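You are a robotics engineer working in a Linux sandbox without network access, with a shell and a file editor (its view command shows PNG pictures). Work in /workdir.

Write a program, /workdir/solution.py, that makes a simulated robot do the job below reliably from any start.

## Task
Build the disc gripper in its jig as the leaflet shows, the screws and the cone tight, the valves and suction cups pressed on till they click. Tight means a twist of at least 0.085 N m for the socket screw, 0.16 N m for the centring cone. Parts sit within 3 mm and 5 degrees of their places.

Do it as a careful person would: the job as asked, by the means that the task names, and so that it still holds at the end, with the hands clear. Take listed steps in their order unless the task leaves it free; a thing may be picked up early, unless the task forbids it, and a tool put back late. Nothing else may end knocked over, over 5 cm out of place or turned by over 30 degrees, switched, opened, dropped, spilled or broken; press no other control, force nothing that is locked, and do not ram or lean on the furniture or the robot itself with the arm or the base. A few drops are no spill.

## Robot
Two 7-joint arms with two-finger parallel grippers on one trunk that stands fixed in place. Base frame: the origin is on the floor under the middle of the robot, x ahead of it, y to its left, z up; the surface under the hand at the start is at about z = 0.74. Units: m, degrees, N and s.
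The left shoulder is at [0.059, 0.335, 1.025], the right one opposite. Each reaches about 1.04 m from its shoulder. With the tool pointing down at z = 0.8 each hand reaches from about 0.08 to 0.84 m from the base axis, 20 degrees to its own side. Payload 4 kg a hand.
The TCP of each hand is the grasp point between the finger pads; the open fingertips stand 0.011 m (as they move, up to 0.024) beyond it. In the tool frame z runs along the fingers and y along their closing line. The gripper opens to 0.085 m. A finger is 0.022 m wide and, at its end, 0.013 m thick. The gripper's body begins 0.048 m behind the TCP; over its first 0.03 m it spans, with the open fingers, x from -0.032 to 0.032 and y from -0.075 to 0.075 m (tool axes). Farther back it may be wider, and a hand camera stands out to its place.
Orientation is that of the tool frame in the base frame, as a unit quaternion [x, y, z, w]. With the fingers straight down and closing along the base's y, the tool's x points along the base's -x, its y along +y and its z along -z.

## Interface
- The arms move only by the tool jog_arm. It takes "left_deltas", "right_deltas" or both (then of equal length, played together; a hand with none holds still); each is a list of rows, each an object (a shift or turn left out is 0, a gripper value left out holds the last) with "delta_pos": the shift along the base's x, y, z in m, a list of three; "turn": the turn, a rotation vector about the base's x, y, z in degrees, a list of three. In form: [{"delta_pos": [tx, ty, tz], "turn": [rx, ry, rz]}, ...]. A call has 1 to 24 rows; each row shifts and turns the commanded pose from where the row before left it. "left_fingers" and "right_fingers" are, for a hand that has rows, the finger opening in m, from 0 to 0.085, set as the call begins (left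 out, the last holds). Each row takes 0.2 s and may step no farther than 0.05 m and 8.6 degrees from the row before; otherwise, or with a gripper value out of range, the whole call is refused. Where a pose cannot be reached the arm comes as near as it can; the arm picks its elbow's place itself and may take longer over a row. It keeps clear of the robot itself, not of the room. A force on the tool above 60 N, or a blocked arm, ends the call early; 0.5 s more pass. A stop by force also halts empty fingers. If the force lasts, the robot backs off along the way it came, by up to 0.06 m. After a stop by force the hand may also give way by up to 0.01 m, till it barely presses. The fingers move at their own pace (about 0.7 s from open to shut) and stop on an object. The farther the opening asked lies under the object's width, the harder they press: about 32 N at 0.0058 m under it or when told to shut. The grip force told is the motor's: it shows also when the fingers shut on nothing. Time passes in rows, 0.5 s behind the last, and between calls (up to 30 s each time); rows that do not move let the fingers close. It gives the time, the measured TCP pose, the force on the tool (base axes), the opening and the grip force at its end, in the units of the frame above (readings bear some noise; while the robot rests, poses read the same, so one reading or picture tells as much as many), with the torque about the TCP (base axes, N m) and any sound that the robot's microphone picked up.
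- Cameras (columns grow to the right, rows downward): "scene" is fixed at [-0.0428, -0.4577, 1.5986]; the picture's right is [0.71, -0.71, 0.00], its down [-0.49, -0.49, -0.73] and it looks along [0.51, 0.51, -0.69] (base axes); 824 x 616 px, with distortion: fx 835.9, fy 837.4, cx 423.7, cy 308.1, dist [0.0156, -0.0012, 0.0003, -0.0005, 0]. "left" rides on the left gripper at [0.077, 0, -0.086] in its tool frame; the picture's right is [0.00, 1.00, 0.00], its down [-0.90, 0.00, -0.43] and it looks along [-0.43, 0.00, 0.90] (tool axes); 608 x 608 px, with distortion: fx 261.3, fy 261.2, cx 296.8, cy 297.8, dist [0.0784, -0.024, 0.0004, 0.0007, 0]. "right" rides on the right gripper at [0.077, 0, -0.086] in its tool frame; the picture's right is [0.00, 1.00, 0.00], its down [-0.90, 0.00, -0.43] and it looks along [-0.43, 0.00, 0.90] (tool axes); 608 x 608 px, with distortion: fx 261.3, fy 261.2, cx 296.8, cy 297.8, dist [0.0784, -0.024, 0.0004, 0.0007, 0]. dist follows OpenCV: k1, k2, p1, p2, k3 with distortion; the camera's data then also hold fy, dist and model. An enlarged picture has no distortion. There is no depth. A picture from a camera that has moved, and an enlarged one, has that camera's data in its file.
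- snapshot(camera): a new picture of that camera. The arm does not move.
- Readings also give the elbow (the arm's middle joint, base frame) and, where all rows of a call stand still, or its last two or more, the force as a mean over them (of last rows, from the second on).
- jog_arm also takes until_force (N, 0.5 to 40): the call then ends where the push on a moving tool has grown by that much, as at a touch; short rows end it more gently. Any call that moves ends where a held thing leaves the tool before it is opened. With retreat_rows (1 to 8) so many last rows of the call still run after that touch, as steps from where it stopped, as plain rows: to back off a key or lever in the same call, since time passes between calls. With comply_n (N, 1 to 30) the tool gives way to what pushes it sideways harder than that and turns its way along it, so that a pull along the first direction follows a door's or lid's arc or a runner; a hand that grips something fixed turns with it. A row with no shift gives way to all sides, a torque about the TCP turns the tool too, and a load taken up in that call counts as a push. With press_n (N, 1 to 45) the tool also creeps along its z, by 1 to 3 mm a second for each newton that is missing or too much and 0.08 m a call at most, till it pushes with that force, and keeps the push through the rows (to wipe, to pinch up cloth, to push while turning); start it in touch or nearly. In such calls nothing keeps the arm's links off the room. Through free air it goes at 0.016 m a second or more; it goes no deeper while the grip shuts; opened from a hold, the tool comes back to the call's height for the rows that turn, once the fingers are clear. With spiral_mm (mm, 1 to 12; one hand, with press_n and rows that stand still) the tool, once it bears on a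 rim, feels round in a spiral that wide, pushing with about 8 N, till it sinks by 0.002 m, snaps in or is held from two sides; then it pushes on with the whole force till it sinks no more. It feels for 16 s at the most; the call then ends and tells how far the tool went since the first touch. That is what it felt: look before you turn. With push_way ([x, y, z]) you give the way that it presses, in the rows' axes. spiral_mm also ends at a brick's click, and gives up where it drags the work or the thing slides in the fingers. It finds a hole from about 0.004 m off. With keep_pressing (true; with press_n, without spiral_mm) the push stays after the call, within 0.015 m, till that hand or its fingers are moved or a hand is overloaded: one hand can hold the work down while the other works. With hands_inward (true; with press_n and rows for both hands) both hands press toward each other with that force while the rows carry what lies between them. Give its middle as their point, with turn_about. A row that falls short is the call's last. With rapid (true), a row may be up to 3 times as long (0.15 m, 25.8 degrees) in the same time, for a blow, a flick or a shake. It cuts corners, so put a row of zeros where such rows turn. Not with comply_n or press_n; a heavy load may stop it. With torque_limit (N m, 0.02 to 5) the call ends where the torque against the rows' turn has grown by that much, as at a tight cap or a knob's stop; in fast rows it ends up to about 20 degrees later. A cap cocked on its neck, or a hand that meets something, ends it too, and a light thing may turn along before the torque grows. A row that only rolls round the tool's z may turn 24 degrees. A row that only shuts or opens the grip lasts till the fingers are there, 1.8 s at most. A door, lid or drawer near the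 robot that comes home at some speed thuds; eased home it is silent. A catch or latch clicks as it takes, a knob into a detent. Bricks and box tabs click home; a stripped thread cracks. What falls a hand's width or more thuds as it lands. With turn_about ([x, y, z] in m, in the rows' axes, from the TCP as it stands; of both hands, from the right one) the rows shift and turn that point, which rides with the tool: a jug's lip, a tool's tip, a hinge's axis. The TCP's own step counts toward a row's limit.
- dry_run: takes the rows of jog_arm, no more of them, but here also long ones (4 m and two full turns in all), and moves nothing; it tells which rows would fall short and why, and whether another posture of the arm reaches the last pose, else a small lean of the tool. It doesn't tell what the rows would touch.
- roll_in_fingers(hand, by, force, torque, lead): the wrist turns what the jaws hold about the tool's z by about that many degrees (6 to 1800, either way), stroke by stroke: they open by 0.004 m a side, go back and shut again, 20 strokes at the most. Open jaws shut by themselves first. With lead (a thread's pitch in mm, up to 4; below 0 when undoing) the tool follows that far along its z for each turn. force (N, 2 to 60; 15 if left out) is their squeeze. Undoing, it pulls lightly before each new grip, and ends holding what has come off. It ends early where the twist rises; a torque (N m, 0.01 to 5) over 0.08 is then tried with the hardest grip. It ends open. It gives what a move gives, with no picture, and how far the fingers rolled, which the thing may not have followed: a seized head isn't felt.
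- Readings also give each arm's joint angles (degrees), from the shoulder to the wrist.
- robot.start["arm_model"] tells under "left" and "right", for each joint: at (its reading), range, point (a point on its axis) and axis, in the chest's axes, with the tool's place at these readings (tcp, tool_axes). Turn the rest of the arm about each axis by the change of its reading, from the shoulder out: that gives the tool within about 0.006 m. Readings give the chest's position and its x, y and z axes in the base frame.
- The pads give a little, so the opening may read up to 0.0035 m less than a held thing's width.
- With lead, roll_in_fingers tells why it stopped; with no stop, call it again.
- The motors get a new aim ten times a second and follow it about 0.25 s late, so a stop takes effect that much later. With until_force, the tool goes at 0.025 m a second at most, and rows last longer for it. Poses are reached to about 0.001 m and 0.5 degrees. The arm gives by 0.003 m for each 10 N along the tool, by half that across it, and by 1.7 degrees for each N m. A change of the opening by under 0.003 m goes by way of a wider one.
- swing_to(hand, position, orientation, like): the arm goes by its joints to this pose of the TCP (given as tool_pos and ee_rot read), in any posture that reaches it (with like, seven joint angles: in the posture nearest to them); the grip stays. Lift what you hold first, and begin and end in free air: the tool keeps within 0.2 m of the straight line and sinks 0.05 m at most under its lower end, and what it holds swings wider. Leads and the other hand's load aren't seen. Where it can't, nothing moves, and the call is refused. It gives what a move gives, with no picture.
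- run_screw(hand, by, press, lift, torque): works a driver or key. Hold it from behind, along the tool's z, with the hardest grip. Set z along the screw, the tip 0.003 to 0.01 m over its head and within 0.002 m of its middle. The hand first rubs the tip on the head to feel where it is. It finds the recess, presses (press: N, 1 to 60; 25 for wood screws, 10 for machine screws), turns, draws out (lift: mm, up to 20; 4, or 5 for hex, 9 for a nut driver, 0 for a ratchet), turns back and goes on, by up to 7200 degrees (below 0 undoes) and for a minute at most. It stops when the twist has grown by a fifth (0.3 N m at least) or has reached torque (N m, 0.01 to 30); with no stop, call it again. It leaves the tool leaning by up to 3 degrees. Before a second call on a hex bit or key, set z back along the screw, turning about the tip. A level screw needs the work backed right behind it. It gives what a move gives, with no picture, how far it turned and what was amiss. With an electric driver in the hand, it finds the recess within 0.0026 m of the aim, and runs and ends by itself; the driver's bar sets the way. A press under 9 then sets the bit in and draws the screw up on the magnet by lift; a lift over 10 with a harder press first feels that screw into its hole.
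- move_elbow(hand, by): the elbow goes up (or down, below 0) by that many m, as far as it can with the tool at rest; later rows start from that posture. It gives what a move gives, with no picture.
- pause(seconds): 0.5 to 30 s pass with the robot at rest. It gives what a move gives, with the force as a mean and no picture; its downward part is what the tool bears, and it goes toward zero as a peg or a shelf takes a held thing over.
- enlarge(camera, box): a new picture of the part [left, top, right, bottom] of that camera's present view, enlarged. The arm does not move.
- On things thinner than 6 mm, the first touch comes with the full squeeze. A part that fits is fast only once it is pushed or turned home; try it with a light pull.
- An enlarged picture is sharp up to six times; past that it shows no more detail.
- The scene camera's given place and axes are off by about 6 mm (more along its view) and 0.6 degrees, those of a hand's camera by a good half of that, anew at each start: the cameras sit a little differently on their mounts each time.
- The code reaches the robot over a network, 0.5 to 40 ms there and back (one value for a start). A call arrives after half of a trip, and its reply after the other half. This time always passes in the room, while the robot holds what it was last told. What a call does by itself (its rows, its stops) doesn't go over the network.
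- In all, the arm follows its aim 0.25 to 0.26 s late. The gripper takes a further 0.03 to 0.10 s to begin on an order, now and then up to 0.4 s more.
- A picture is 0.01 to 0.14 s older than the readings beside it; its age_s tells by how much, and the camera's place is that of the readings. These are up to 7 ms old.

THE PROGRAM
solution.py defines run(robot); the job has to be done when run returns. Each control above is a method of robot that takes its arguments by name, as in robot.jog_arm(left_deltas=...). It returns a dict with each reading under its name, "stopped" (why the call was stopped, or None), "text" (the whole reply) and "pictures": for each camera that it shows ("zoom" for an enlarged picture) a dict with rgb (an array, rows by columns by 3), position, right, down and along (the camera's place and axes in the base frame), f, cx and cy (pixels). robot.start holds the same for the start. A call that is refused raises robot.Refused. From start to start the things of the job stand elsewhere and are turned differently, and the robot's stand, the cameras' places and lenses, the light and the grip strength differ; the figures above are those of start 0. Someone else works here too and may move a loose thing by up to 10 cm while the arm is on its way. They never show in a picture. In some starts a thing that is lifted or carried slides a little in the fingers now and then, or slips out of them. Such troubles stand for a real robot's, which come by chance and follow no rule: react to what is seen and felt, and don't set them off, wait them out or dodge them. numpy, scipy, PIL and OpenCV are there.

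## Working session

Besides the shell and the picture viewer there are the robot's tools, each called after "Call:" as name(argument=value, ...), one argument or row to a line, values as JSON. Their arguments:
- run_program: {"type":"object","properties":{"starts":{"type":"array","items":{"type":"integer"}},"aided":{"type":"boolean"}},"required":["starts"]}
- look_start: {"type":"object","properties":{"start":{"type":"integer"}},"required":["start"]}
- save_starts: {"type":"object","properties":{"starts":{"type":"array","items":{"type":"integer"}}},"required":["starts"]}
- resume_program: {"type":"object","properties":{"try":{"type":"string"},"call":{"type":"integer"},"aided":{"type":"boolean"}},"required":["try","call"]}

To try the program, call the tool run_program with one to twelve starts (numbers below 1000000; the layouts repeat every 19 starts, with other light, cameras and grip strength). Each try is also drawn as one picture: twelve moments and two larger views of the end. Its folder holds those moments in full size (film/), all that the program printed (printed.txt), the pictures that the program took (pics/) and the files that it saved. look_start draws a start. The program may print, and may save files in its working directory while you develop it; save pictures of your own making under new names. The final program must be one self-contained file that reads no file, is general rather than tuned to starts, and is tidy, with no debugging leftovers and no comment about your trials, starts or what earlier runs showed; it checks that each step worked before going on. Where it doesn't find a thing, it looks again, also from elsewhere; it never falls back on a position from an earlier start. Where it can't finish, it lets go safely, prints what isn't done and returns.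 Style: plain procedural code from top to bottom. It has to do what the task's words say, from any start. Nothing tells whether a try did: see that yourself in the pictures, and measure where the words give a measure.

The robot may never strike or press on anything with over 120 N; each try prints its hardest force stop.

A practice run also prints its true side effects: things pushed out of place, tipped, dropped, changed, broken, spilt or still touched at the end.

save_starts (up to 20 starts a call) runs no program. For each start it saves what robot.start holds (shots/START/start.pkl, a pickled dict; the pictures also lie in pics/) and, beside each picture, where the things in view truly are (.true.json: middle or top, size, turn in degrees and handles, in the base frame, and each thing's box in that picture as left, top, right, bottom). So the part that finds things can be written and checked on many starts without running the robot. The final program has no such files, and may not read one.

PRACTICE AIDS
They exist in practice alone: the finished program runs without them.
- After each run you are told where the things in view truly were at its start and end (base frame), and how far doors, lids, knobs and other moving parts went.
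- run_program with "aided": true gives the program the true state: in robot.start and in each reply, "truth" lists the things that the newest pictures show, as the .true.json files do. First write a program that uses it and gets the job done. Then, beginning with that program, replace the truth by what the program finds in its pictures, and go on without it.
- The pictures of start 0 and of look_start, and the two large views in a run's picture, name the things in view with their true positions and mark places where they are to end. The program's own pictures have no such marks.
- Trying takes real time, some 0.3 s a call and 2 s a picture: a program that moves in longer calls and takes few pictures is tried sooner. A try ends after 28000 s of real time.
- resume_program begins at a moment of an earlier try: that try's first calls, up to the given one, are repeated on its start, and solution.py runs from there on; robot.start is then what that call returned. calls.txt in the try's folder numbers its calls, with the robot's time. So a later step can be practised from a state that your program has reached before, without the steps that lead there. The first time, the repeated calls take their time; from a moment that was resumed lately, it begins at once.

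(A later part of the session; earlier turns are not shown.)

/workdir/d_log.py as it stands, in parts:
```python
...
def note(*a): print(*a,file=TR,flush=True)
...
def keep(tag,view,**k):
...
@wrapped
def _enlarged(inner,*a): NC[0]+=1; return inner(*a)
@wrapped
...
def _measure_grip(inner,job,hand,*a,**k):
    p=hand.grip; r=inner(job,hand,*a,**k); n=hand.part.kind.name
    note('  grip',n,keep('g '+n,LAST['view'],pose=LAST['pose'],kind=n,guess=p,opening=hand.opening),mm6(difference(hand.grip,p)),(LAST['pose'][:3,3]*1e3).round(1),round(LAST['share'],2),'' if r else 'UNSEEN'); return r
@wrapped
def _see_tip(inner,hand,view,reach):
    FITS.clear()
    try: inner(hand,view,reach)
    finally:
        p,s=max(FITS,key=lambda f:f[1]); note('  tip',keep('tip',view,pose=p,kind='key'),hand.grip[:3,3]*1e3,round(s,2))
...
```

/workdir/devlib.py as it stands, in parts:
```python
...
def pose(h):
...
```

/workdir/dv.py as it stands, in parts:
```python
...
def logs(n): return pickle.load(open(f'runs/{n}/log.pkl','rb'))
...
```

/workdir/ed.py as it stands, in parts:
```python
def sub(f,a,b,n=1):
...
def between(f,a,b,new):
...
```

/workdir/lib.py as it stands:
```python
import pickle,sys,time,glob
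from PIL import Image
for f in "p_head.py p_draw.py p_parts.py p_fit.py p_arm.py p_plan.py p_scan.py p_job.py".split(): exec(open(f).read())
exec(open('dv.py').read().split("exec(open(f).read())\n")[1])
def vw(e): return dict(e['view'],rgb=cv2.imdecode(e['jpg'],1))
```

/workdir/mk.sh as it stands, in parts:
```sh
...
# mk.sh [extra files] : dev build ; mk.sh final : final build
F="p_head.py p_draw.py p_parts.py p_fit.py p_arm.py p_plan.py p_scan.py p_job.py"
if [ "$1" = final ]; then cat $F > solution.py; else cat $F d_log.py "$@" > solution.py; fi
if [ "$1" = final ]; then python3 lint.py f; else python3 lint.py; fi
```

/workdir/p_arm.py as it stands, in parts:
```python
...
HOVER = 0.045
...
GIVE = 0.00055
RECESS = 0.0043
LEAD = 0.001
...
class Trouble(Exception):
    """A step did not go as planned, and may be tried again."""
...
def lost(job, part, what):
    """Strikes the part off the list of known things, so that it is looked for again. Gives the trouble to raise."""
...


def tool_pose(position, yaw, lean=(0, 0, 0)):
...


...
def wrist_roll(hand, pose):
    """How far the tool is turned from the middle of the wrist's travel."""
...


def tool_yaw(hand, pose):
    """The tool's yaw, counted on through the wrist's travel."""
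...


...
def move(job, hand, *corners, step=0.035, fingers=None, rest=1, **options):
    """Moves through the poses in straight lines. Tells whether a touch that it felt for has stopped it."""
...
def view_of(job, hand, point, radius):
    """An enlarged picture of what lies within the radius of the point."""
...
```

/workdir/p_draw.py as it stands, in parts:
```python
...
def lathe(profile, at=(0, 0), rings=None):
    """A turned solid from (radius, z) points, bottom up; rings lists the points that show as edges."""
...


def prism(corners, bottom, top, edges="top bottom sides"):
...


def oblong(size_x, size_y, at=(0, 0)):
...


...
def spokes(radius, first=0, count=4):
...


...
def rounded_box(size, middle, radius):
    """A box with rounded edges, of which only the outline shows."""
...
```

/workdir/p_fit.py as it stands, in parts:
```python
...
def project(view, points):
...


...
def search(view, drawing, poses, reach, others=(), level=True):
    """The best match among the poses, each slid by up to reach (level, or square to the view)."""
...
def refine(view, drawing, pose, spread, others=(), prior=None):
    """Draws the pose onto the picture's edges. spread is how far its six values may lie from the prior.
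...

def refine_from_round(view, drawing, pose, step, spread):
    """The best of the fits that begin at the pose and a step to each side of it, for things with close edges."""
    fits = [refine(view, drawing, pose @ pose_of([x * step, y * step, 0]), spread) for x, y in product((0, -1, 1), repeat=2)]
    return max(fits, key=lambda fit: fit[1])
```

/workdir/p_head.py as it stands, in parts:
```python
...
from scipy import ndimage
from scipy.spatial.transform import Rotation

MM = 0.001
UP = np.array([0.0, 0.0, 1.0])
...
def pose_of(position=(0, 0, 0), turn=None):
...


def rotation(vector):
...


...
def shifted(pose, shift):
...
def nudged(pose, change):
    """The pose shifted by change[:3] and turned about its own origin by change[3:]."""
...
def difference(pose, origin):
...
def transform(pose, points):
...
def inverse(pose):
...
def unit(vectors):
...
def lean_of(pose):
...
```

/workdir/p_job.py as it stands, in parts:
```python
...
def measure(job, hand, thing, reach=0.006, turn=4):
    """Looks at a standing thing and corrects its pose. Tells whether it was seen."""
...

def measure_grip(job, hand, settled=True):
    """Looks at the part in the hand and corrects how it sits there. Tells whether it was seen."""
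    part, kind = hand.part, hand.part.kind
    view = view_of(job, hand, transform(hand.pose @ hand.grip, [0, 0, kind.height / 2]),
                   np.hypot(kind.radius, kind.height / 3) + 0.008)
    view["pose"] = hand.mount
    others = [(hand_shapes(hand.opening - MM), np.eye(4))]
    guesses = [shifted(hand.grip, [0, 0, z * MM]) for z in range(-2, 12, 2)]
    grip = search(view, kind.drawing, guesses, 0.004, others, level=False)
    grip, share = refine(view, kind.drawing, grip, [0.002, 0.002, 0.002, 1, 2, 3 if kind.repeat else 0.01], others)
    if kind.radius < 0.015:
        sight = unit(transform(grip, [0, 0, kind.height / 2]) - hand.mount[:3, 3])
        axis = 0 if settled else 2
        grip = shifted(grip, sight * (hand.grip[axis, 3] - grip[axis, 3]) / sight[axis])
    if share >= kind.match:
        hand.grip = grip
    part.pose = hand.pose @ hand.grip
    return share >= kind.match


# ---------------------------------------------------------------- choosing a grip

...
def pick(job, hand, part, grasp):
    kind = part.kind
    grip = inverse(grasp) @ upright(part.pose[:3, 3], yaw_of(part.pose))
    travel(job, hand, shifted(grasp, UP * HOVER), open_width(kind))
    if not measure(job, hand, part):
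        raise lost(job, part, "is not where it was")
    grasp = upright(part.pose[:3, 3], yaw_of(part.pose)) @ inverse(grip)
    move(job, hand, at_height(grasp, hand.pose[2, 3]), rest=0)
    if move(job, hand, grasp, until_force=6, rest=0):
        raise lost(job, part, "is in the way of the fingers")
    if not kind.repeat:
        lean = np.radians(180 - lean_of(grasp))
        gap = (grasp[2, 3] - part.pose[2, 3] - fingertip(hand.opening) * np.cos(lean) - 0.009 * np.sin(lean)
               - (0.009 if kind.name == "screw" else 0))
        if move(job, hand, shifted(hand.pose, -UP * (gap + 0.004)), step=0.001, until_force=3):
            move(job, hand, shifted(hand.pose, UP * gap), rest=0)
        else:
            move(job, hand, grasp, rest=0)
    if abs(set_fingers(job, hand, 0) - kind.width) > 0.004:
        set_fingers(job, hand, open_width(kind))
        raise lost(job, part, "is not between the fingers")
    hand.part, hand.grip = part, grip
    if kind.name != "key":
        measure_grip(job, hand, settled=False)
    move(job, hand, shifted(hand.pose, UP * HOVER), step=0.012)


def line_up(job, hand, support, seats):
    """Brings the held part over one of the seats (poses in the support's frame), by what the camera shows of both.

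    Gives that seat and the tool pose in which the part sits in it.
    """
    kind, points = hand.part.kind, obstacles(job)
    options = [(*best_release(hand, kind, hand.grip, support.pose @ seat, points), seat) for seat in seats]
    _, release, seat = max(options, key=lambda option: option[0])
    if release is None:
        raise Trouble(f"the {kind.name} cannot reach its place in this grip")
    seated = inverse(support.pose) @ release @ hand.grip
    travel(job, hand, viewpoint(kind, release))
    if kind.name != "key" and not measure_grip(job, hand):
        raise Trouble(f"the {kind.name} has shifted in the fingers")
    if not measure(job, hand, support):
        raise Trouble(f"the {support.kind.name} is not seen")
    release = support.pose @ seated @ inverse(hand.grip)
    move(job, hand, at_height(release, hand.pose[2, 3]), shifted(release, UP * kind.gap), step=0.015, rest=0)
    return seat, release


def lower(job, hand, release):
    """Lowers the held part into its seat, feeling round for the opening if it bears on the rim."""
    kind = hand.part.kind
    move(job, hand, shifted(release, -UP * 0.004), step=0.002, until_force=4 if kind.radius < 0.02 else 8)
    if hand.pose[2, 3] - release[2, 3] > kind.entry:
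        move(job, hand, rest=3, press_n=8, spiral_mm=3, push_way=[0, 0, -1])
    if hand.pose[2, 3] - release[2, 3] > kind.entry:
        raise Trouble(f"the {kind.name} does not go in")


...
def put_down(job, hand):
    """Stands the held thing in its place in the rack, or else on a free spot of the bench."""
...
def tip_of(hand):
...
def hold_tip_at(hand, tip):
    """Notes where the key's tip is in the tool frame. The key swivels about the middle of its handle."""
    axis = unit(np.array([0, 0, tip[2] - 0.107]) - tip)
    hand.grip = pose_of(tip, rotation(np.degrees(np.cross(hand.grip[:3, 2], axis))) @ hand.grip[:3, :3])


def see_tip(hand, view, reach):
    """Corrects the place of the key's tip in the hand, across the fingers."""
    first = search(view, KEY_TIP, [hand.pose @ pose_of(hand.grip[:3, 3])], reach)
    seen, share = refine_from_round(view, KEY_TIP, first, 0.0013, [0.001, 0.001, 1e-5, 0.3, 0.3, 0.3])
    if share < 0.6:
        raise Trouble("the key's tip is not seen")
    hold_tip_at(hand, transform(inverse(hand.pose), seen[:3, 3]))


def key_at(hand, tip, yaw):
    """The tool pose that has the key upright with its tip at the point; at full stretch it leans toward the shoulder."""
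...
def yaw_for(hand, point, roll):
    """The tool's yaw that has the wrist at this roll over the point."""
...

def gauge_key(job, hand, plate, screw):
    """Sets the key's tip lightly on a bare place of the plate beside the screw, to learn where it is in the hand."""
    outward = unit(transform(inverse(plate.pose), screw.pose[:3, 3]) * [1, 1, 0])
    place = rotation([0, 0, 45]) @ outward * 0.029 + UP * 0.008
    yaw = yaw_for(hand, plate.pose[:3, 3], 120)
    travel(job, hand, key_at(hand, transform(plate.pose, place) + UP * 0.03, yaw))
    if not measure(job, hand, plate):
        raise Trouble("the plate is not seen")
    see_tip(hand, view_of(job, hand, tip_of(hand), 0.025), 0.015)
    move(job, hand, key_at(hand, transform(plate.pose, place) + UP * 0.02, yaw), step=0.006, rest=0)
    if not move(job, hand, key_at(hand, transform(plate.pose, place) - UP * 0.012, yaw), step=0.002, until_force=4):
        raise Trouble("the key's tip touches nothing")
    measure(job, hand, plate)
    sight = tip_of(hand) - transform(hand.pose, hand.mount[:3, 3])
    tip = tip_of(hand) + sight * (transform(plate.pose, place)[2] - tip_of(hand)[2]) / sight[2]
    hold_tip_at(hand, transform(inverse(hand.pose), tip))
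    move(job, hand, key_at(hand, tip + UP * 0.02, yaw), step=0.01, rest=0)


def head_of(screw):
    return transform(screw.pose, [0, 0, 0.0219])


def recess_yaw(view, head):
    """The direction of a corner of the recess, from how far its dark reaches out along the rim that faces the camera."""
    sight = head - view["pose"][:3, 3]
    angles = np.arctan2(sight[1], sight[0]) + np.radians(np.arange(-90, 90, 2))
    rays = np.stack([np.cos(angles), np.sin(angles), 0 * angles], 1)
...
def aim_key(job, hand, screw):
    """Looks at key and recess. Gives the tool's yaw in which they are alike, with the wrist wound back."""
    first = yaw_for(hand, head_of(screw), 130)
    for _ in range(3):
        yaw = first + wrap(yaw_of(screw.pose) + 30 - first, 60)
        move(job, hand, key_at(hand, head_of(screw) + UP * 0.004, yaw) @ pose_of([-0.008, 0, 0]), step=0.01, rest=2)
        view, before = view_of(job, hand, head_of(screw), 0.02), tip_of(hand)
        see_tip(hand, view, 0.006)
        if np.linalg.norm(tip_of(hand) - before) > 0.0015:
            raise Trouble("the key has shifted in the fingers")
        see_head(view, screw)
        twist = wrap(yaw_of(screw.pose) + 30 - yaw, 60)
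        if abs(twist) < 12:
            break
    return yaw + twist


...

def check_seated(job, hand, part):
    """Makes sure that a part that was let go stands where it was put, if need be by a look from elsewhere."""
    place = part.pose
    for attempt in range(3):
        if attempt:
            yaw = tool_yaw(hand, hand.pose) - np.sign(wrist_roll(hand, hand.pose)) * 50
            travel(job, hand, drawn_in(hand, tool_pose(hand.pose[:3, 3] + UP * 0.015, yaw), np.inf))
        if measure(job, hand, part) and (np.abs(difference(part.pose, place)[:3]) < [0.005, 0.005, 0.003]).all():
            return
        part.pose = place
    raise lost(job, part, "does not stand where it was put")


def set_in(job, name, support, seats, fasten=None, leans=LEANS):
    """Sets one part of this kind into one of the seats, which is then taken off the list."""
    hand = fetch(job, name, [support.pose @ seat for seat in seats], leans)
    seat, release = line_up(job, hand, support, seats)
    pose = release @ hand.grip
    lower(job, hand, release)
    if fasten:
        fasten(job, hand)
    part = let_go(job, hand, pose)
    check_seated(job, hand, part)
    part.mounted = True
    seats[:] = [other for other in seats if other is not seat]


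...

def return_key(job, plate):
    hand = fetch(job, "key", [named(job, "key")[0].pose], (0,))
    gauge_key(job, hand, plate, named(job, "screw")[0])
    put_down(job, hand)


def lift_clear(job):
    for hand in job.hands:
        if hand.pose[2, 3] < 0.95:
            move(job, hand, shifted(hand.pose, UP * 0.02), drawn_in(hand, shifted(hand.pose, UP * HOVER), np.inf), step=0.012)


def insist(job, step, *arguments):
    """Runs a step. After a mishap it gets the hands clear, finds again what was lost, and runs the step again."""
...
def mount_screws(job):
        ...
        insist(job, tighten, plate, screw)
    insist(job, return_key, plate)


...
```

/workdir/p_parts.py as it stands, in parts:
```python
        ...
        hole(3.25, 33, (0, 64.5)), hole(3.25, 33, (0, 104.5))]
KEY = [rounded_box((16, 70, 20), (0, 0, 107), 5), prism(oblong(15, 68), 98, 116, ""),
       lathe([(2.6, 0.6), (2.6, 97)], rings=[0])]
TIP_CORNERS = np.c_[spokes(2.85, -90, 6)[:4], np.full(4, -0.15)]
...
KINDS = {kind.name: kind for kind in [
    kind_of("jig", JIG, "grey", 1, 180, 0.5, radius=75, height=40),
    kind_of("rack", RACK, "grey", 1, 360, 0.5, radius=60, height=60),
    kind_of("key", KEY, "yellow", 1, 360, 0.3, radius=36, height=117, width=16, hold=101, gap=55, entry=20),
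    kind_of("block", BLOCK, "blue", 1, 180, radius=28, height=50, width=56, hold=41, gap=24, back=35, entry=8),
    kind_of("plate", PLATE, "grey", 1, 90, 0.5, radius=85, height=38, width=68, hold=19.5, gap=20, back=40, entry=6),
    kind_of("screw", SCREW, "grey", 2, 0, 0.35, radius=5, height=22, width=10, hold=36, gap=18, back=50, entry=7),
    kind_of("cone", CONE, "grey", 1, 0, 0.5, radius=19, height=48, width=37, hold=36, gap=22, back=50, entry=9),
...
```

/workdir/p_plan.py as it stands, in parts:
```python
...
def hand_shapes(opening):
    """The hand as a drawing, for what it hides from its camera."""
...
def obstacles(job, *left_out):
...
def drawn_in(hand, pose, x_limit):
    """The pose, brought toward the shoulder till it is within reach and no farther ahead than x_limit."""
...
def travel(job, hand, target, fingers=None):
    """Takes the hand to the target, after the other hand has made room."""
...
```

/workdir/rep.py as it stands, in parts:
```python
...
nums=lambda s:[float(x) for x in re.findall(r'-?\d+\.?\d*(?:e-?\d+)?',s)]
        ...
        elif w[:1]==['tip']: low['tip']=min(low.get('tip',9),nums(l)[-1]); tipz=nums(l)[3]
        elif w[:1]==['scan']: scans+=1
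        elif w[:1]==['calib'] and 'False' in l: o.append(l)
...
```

View /tmp/a.png

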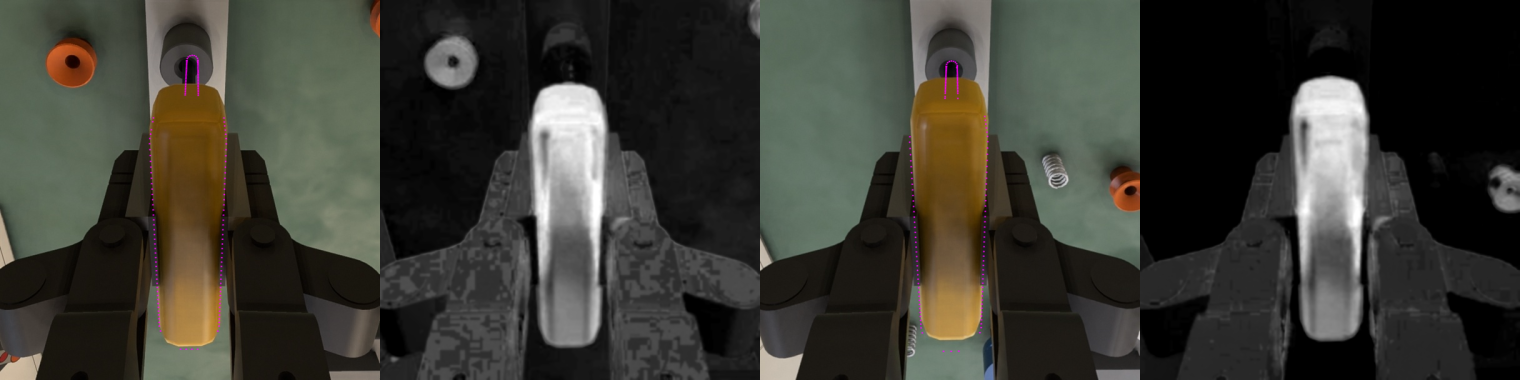

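```bash
cd /workdir && cat > t8.py <<'E'
exec(open('lib.py').read())
from scipy.optimize import least_squares
WAYS=spokes(1.0,0,36)
def outline(rgb):
    red,green,blue=np.moveaxis(cv2.GaussianBlur(rgb.astype(np.float32),(0,0),1.5),-1,0)
    labels,_=ndimage.label(ndimage.binary_opening((green-blue>0.125*(red+green+blue+30))&(green>0.5*red)&(red>green),iterations=3))
    px=np.argwhere((labels>0)&(np.bincount(labels.ravel())[labels]>2500))[:,::-1]
    d=px@WAYS.T; return d.max(0),(px[d.argmax(0)][:,1]<604)
data=[]
for r in ('026_start44','026_start42','027_start42','027_start41'):
  for i,e in enumerate([e for e in logs(r) if e['tag']=='h'][:8]):
        if (r,i)!=('026_start42',0): v=vw(e); data.append((v,*outline(v['rgb']),e['pose'],r))
def res(p,v,reach,ok,R,H):
    g=nudged(pose_of([0,0,0],R),p*[MM,MM,MM,1,1,1])
    return np.r_[((project(v,transform(g,H))@WAYS.T).max(0)-reach)[ok],p/[2,.5,30,1,10,1]]
def fit(d,dims):
    H=rounded_box(dims[:3],(0,0,0),dims[3])['hull']*MM; R=np.round(d[3][:3,:3])
    s=least_squares(res,np.zeros(6),args=(*d[:3],R,H),loss='soft_l1'); return nudged(pose_of([0,0,0],R),s.x*[MM,MM,MM,1,1,1]),s
def total(dims):
    o=[]
    for d in data:
        g,s=fit(d,dims); o+=[s.fun,(transform(g,[0,0,-.107])-d[3][:3,3])*1e3*[1*(d[4]<'027'),0,3]]
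    return np.concatenate(o)
dims=least_squares(total,[16,70,20,5],diff_step=1e-3,max_nfev=8,loss='soft_l1').x; print(dims)
for d in data:
    g,s=fit(d,dims); print(d[4],d[3][:3,3]*1e3,(transform(g,[0,0,-.107])-d[3][:3,3])*1e3,(g[:3,3]-transform(d[3],[0,0,.107]))*1e3,np.std(s.fun).round(1))
E
python3 t8.py
```

```text
[16.03 69.21 20.5   5.55]
026_start44 [ -0.85  -0.43 101.51] [ 0.31 -0.7   1.46] [0.78 0.32 1.46] 0.6
026_start44 [ -0.65  -0.13 109.67] [-0.94 -1.85  0.27] [0.12 0.3  0.29] 0.8
026_start44 [ -8.6    0.17 116.16] [ 2.15  0.16 -0.15] [ 2.19  0.07 -0.14] 0.9
026_start44 [ 10.43  -0.37 124.87] [ 1.94 -1.93 -0.36] [ 0.46  0.4  -0.19] 0.8
026_start44 [  0.48  -1.03 130.12] [ 0.76  4.23 -0.73] [ 1.56  1.15 -0.69] 0.8
026_start44 [ 16.08   0.54 129.55] [-3.07  0.55  0.82] [-0.2  -0.39  0.47] 0.7
026_start44 [-11.74   1.23 133.47] [ 0.04  5.22 -0.46] [-1.39 -0.17 -0.45] 1.3
026_start44 [15.14  0.54 99.82] [ 8.45 -1.28 -0.22] [ 2.96 -0.58  0.89] 1.2
026_start42 [ -0.05   0.   109.  ] [4.75 0.08 1.05] [1.28 0.04 1.1 ] 0.7
026_start42 [ -9.39   0.   116.59] [ 7.06  0.02 -1.21] [-0.39  0.03 -1.61] 0.9
026_start42 [  9.98  -0.   124.57] [ 6.25 -0.01  0.87] [0.72 0.12 1.5 ] 1.0
026_start42 [  0.     0.01 131.  ] [5.72 3.57 0.2 ] [1.59 0.26 0.33] 1.6
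026_start42 [ 16.86   0.02 129.82] [ 3.18  0.32 -1.53] [-0.06  0.16 -1.02] 1.1
026_start42 [-13.98  -0.07 132.46] [ 1.16  7.57 -0.28] [2.31 0.63 0.08] 1.6
026_start42 [ 17.     0.07 100.5 ] [6.35 0.4  0.03] [1.57 0.33 0.99] 1.0
027_start42 [ -1.49  -3.3  101.  ] [-0.75  2.    0.31] [-0.41  3.43  0.32] 0.7
027_start42 [ -0.   0. 101.] [-0.12 -1.33 -0.69] [ 3.42  0.16 -0.63] 0.7
027_start42 [  1.49   3.3  101.  ] [-6.59 -2.8   0.3 ] [ 2.99 -3.3   0.73] 0.9
027_start42 [ -1.49  -3.3  101.  ] [-3.75  0.7  -1.74] [ 2.43  3.46 -1.52] 0.9
027_start42 [ -0.01   3.3  101.  ] [-2.33 -3.16  0.5 ] [ 2.   -3.3   0.58] 0.7
027_start42 [  0.01  -4.   101.  ] [-2.76  2.09  1.11] [2.55 4.14 1.27] 0.8
027_start42 [ -0.   0. 101.] [-2.01 -0.65  1.33] [3.17 0.04 1.45] 0.8
027_start42 [ -2.01   4.   101.  ] [-1.08 -2.84 -1.7 ] [ 2.91 -4.03 -1.62] 0.7
027_start41 [ -1.5  -3.3 101. ] [-1.44  0.12  3.35] [3.08 3.39 3.49] 0.9
027_start41 [ -0.   0. 101.] [-1.86 -3.16  2.14] [3.19 0.05 2.31] 0.8
027_start41 [  1.5   3.3 101. ] [-2.09 -3.03  2.56] [ 1.41 -3.37  2.62] 0.8
027_start41 [ -1.5  -3.3 101. ] [-1.05  0.12  1.89] [0.96 3.4  1.95] 0.8
027_start41 [ -0.    3.3 101. ] [-2.16 -3.63  1.68] [ 1.   -3.39  1.72] 0.7
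027_start41 [  0.  -4. 101.] [-3.98 -0.48  2.84] [1.19 4.12 3.06] 0.9
027_start41 [ -0.   0. 101.] [-1.2  -1.76  1.88] [1.82 0.07 1.94] 0.8
027_start41 [ -2.   4. 101.] [-0.68 -5.43  3.16] [ 1.69 -4.07  3.2 ] 0.7
```

```bash
cd /workdir && python3 - <<'E'
from ed import *
sub('p_head.py','from scipy.spatial','from scipy.optimize import least_squares\nfrom scipy.spatial')
sub('p_parts.py','''KEY = [rounded_box((16, 70, 20), (0, 0, 107), 5), prism(oblong(15, 68), 98, 116, ""),
       lathe([(2.6, 0.6), (2.6, 97)], rings=[0])]''','''HANDLE = rounded_box((16, 69.4, 20.4), (0, 0, 107), 5.5)
KEY = [HANDLE, prism(oblong(15, 68), 98, 116, ""), lathe([(2.6, 0.6), (2.6, 97)], rings=[0])]''')
sub('p_parts.py','hold=36, gap=18, back=50, entry=7','hold=35.5, gap=18, back=50, entry=4.5')
between('p_job.py','def measure_grip','# ---------------------------------------------------------------- choosing','''def measure_grip(job, hand):
    """Looks at the part in the hand and corrects how it sits there. Tells whether it was seen.

    The picture tells little of a small part's distance, so such a part is taken to have slid along its own axis.
    """
    kind = hand.part.kind
    if kind.name == "key":
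        return see_handle(job, hand)
    view = view_of(job, hand, transform(hand.pose @ hand.grip, [0, 0, kind.height / 2 - 0.002]),
                   np.hypot(kind.radius, kind.height / 3) + 0.01)
    view["pose"] = hand.mount
    others = [(hand_shapes(hand.opening - MM), np.eye(4))]
    guesses = [hand.grip @ pose_of(-UP * slide * MM) for slide in range(-2, 18, 2)]
    grip = search(view, kind.drawing, guesses, 0.003, others, level=False)
    grip, share = refine_from_round(view, kind.drawing, grip, 0.0006,
                                    [0.002, 0.002, 0.002, 1, 2, 3 if kind.repeat else 0.01], others)
    if kind.radius < 0.015:
        middle = transform(grip, [0, 0, kind.height / 2])
        sight, across = middle - hand.mount[:3, 3], np.cross(hand.grip[:3, 2], [0, 1, 0])
        grip = shifted(grip, sight * ((transform(hand.grip, [0, 0, kind.height / 2]) - middle) @ across) / (sight @ across))
    if share >= kind.match:
        hand.grip = grip
    return share >= kind.match


def see_handle(job, hand):
    """Finds how the key hangs in the fingers, from the outline of its yellow handle. Tells whether it was seen."""
    view = view_of(job, hand, transform(hand.pose, [0.002, 0, 0.005]), 0.052)
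    view["pose"] = hand.mount
    red, green, blue = np.moveaxis(cv2.GaussianBlur(view["rgb"].astype(np.float32), (0, 0), 1.5), -1, 0)
    yellow = (green - blue > 0.125 * (red + green + blue + 30)) & (green > 0.5 * red) & (green < red)
    labels, _ = ndimage.label(ndimage.binary_opening(yellow, iterations=3))
    pixels = np.argwhere((labels > 0) & (np.bincount(labels.ravel())[labels] > 2500))[:, ::-1]
    if not len(pixels):
        return False
    ways, side = spokes(1.0, 0, 36).T, np.sign(hand.grip[0, 1])
    outline = (pixels @ ways).max(0)

    def grip_of(x, z, swivel):
        turn = rotation([0, swivel, 0]) @ np.array([[0, side, 0], [side, 0, 0], [0, 0, -1]])
        return pose_of([x * MM, 0, z * MM], turn) @ pose_of(-UP * KEY_LENGTH)

    def misfit(values):
        drawn = project(view, transform(grip_of(*values), HANDLE["hull"] * MM))
        return np.r_[(drawn @ ways).max(0) - outline, values / [2, 30, 10]]

    fit = least_squares(misfit, np.zeros(3), loss="soft_l1")
    seen = np.median(np.abs(fit.fun)) < 4
    if seen:
        hand.grip = grip_of(*fit.x)
    return seen


''')
sub('p_arm.py','RECESS =','KEY_LENGTH = 0.107\nRECESS =')
sub('p_job.py','tip[2] - 0.107]','tip[2] - KEY_LENGTH]')
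sub('p_fit.py','''def refine_from_round(view, drawing, pose, step, spread):
    """The best of the fits that begin at the pose and a step to each side of it, for things with close edges."""
    fits = [refine(view, drawing, pose @ pose_of([x * step, y * step, 0]), spread) for x, y in product((0, -1, 1), repeat=2)]
    return max(fits, key=lambda fit: fit[1])''','''def refine_from_round(view, drawing, pose, step, spread, others=()):
    """The best of the fits that begin at the pose and a step to each side of it, for things with close edges."""
    starts = [pose @ pose_of([x * step, y * step, 0]) for x, y in product((0, -1, 1), repeat=2)]
    return max((refine(view, drawing, start, spread, others) for start in starts), key=lambda fit: fit[1])''')
sub('p_job.py','''    if kind.name != "key":
        measure_grip(job, hand, settled=False)
    move(job, hand, shifted(hand.pose, UP * HOVER), step=0.012)
''','''    move(job, hand, shifted(hand.pose, UP * HOVER), step=0.012)
''')
sub('p_job.py','''    kind, points = hand.part.kind, obstacles(job)
    options =''','''    kind, points = hand.part.kind, obstacles(job)
    if kind.name == "key":
        see_handle(job, hand)
    options =''')
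sub('p_job.py','''    if kind.name != "key" and not measure_grip(job, hand):
        raise Trouble(f"the {kind.name} has shifted in the fingers")
''','''    if not measure_grip(job, hand):
        raise Trouble(f"the {kind.name} has shifted in the fingers")
    if kind.name == "key":
        see_tip(hand, view_of(job, hand, tip_of(hand), 0.02), 0.008)
''')
sub('p_job.py','''    if hand.pose[2, 3] - release[2, 3] > kind.entry:
        move(job, hand, rest=3, press_n=8, spiral_mm=3,''','''    if hand.pose[2, 3] - release[2, 3] > kind.entry or kind.name == "screw":
        move(job, hand, rest=3, press_n=8, spiral_mm=4,''')
sub('p_job.py','''"""Corrects the place of the key's tip in the hand, across the fingers."""''','''"""Corrects the place of the key's tip in the hand, across the fingers. Tells whether it was seen."""''')
sub('p_job.py','''    if share < 0.6:
        raise Trouble("the key's tip is not seen")
    hold_tip_at(hand, transform(inverse(hand.pose), seen[:3, 3]))
''','''    if share >= 0.6:
        hold_tip_at(hand, transform(inverse(hand.pose), seen[:3, 3]))
    return share >= 0.6
''')
between('p_job.py','def gauge_key','def head_of','''def gauge_key(job, hand, plate, screw):
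    """Sets the key's tip lightly on a bare place of the plate beside the screw, to learn where it is in the hand.

    Tells whether the key sits well enough to work with.
    """
    if not see_handle(job, hand) or hand.grip[2, 3] > 0.115 or abs(hand.grip[0, 3]) > 0.012:
        return False
    outward = unit(transform(inverse(plate.pose), screw.pose[:3, 3]) * [1, 1, 0])
    place = rotation([0, 0, 45]) @ outward * 0.029 + UP * 0.008
    yaw = yaw_for(hand, plate.pose[:3, 3], 120)
    travel(job, hand, key_at(hand, transform(plate.pose, place) + UP * 0.035, yaw))
    if not measure(job, hand, plate):
        raise Trouble("the plate is not seen")
    if not see_tip(hand, view_of(job, hand, tip_of(hand), 0.025), 0.015):
        return False
    move(job, hand, key_at(hand, transform(plate.pose, place) + UP * 0.02, yaw), step=0.006, rest=0)
    if not move(job, hand, key_at(hand, transform(plate.pose, place) - UP * 0.012, yaw), step=0.002, until_force=4):
        raise Trouble("the key's tip touches nothing")
    measure(job, hand, plate)
    sight = tip_of(hand) - transform(hand.pose, hand.mount[:3, 3])
    tip = tip_of(hand) + sight * (transform(plate.pose, place)[2] - tip_of(hand)[2]) / sight[2]
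    hold_tip_at(hand, transform(inverse(hand.pose), tip))
    move(job, hand, key_at(hand, tip + UP * 0.02, yaw), step=0.01, rest=0)
    return True


''')
sub('p_job.py','''        view, before = view_of(job, hand, head_of(screw), 0.02), tip_of(hand)
        see_tip(hand, view, 0.006)
        if np.linalg.norm(tip_of(hand) - before) > 0.0015:
''','''        touches = job.reply[hand.side + "_force"][2] > 3
        view, before = view_of(job, hand, head_of(screw), 0.02), tip_of(hand)
        if touches or not see_tip(hand, view, 0.006) or np.linalg.norm(tip_of(hand) - before) > 0.0015:
''')
sub('p_job.py','''    gauge_key(job, hand, plate, screw)
    if hand.grip[2, 3] > 0.114:
''','''    if not gauge_key(job, hand, plate, screw):
''')
between('p_job.py','def return_key','def lift_clear','''def empty_hands(job):
    for hand in job.hands:
        if hand.part:
            put_down(job, hand)


''')
sub('p_job.py','insist(job, return_key, plate)','insist(job, empty_hands)')
between('p_job.py','def check_seated','def set_in','''def check_seated(job, hand, part, support=None):
    """Makes sure that a part that was let go stands where it was put, if need be by a look from elsewhere."""
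    place, slack = part.pose, {"key": 0.009, "screw": 0.003}.get(part.kind.name, 0.004)
    for attempt in range(3):
        if attempt:
            yaw = tool_yaw(hand, hand.pose) - np.sign(wrist_roll(hand, hand.pose)) * 50
            travel(job, hand, drawn_in(hand, tool_pose(hand.pose[:3, 3] + UP * 0.015, yaw), np.inf))
            if support:
                seat = inverse(support.pose) @ place
                measure(job, hand, support)
                part.pose = place = support.pose @ seat
        if measure(job, hand, part) and (np.abs(difference(part.pose, place)[:3]) < [slack, slack, 0.003]).all():
            return
        part.pose = place
    raise lost(job, part, "does not stand where it was put")


''')
sub('p_job.py','''    check_seated(job, hand, part)
    part.mounted''','''    check_seated(job, hand, part, support)
    part.mounted''')
sub('d_log.py','''    p=hand.grip; r=inner(job,hand,*a,**k); n=hand.part.kind.name
''','''    p=hand.grip; FITS.clear(); r=inner(job,hand,*a,**k); n=hand.part.kind.name
    if n=='key': return r
    LAST['pose'],LAST['share']=max(FITS,key=lambda f:f[1])
''')
sub('d_log.py','try: inner(hand,view,reach)','try: return inner(hand,view,reach)')
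sub('d_log.py','def _enlarged(inner,*a): NC[0]+=1; return inner(*a)','''def _enlarged(inner,*a): NC[0]+=1; LAST['view']=inner(*a); return LAST['view']
@wrapped
def _see_handle(inner,job,hand):
    r=inner(job,hand); note('  handle',keep('handle',LAST['view'],pose=hand.grip,kind='key'),hand.grip[:3,3]*1e3,'' if r else 'UNSEEN'); return r''')
sub('rep.py',"        elif w[:1]==['scan']","        elif w[:1]==['handle'] and ('UNSEEN' in l or abs(nums(l)[3]-101)>4): o.append(l.strip().replace(' ','_'))\n        elif w[:1]==['scan']")
E
./mk.sh; cat > t10.py <<'E'
# offline test of measure_grip on logged grip views
exec(open('lib.py').read())
for r in sys.argv[1:]:
  seen={}
  for i,e in enumerate(logs(r)):
    if e['tag'][:2]=='g ' and (e['kind'] in('screw','spring') or e['kind'] not in seen):
        if e['kind'] in ('screw','spring') and abs(e['guess'][0,3]-round(e['guess'][0,3],3))<1e-9 : continue
        seen[e['kind']]=1; v=vw(e); view_of=lambda *a:v; t=time.time()
        g=e['guess'].copy(); 
        if e['kind']=='screw' and lean_of(g)>176: g[:3,3]=[0,0,.0355]
        hand=SimpleNamespace(part=SimpleNamespace(kind=KINDS[e['kind']]),pose=np.eye(4),grip=g,mount=v['pose'],opening=e['opening'])
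        ok=measure_grip(None,hand); print(r,i,e['kind'],ok,g[:3,3]*1e3,hand.grip[:3,3]*1e3,difference(hand.grip,g)[3:],round(time.time()-t,1))
E
python3 t10.py 025_start41 025_start46 025_start47 025_start44
```

```text
build ok
025_start41 12 block True [ 0.  0. 41.] [-0.   -0.   40.32] [-0.1  -0.18 -0.16] 1.8
025_start41 17 plate True [ 0.  -0.  19.5] [ 0.12 -0.1  20.5 ] [-0.01 -0.1   0.17] 5.5
025_start41 22 screw True [ 0.   0.  35.5] [ 0.18 -0.07 35.35] [ 0.26  0.94 -0.  ] 0.7
025_start41 23 screw True [ 0.   0.  35.5] [ 0.   -0.04 35.04] [-0.05  0.04  0.  ] 0.7
025_start41 27 screw True [-4.89  0.   36.99] [-4.73  0.04 35.27] [-0.15 -1.06 -0.  ] 0.8
025_start41 28 screw True [-5.21  0.18 36.99] [-5.22 -0.02 36.96] [ 0.63 -0.09 -0.  ] 0.8
025_start41 79 cone True [-4.89 -0.   36.99] [-6.09  0.06 41.02] [-0.15  0.59  0.  ] 1.4
025_start41 87 valve True [ 0.  0. 29.] [ 0.02  0.04 27.56] [-0.17  0.11 -0.  ] 1.1
025_start41 109 spring True [-0.56  0.   28.  ] [-0.47  0.06 28.46] [ 0.21  0.57 -0.  ] 1.1
025_start41 114 spring True [ 0.02 -0.04 28.  ] [ 0.   -0.05 29.34] [0.23 0.03 0.  ] 1.1
025_start41 119 spring True [ 0.6   0.14 28.  ] [ 0.22  0.04 28.61] [ 0.02 -2.1   0.  ] 0.9
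025_start41 124 spring True [-0.32 -0.22 28.  ] [-0.38  0.01 29.28] [-0.26 -0.4  -0.  ] 0.7
025_start41 128 cup True [ 0. -0. 29.] [ 0.03 -0.45 27.69] [ 1.78  0.18 -0.  ] 0.9
025_start46 12 block True [-0. -0. 41.] [ 1.18  0.06 41.85] [-0.27 -0.09 -0.05] 2.0
025_start46 17 plate True [ 0.   0.  19.5] [ 0.06 -0.11 21.21] [-0.08 -0.25  0.01] 5.0
025_start46 23 screw True [ 0.   0.  35.5] [-0.09 -0.31 34.72] [ 0.55 -0.49  0.  ] 0.8
025_start46 24 screw True [ 0.   0.  35.5] [ 0.02  0.02 35.01] [-0.47  0.09  0.  ] 0.8
025_start47 12 block True [ 0. -0. 41.] [-0.03  0.12 40.37] [-0.3  -0.02 -0.07] 2.0
025_start47 17 plate True [ 0.  -0.  19.5] [ 0.3  -0.12 19.63] [ 0.22  0.21 -0.15] 4.6
025_start47 22 screw True [ 0.   0.  35.5] [ 0.13 -0.   33.57] [-0.02  0.7   0.  ] 0.6
025_start47 23 screw True [ 0.   0.  35.5] [ 0.07 -0.03 33.6 ] [0.21 0.35 0.  ] 0.6
025_start44 15 block True [-0.  0. 41.] [-0.67  0.25 40.92] [-0.63 -0.29 -0.02] 1.7
025_start44 20 plate True [ 0.  -0.  19.5] [-1.39 -0.06 20.49] [-0.07 -0.05 -0.1 ] 5.1
025_start44 28 screw True [ 0.   0.  35.5] [ 0.06  0.3  35.  ] [-0.67  0.3  -0.  ] 0.9
025_start44 29 screw True [ 0.   0.  35.5] [-0.09 -0.62 34.97] [ 0.43 -0.47 -0.  ] 0.9
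025_start44 33 screw True [-4.89 -0.   36.99] [-5.41 -0.5  39.94] [-0.06  0.51 -0.  ] 0.9
025_start44 34 screw True [-3.4  -0.36 36.99] [-3.87  1.3  38.77] [-0.2  -0.44 -0.  ] 0.9
```

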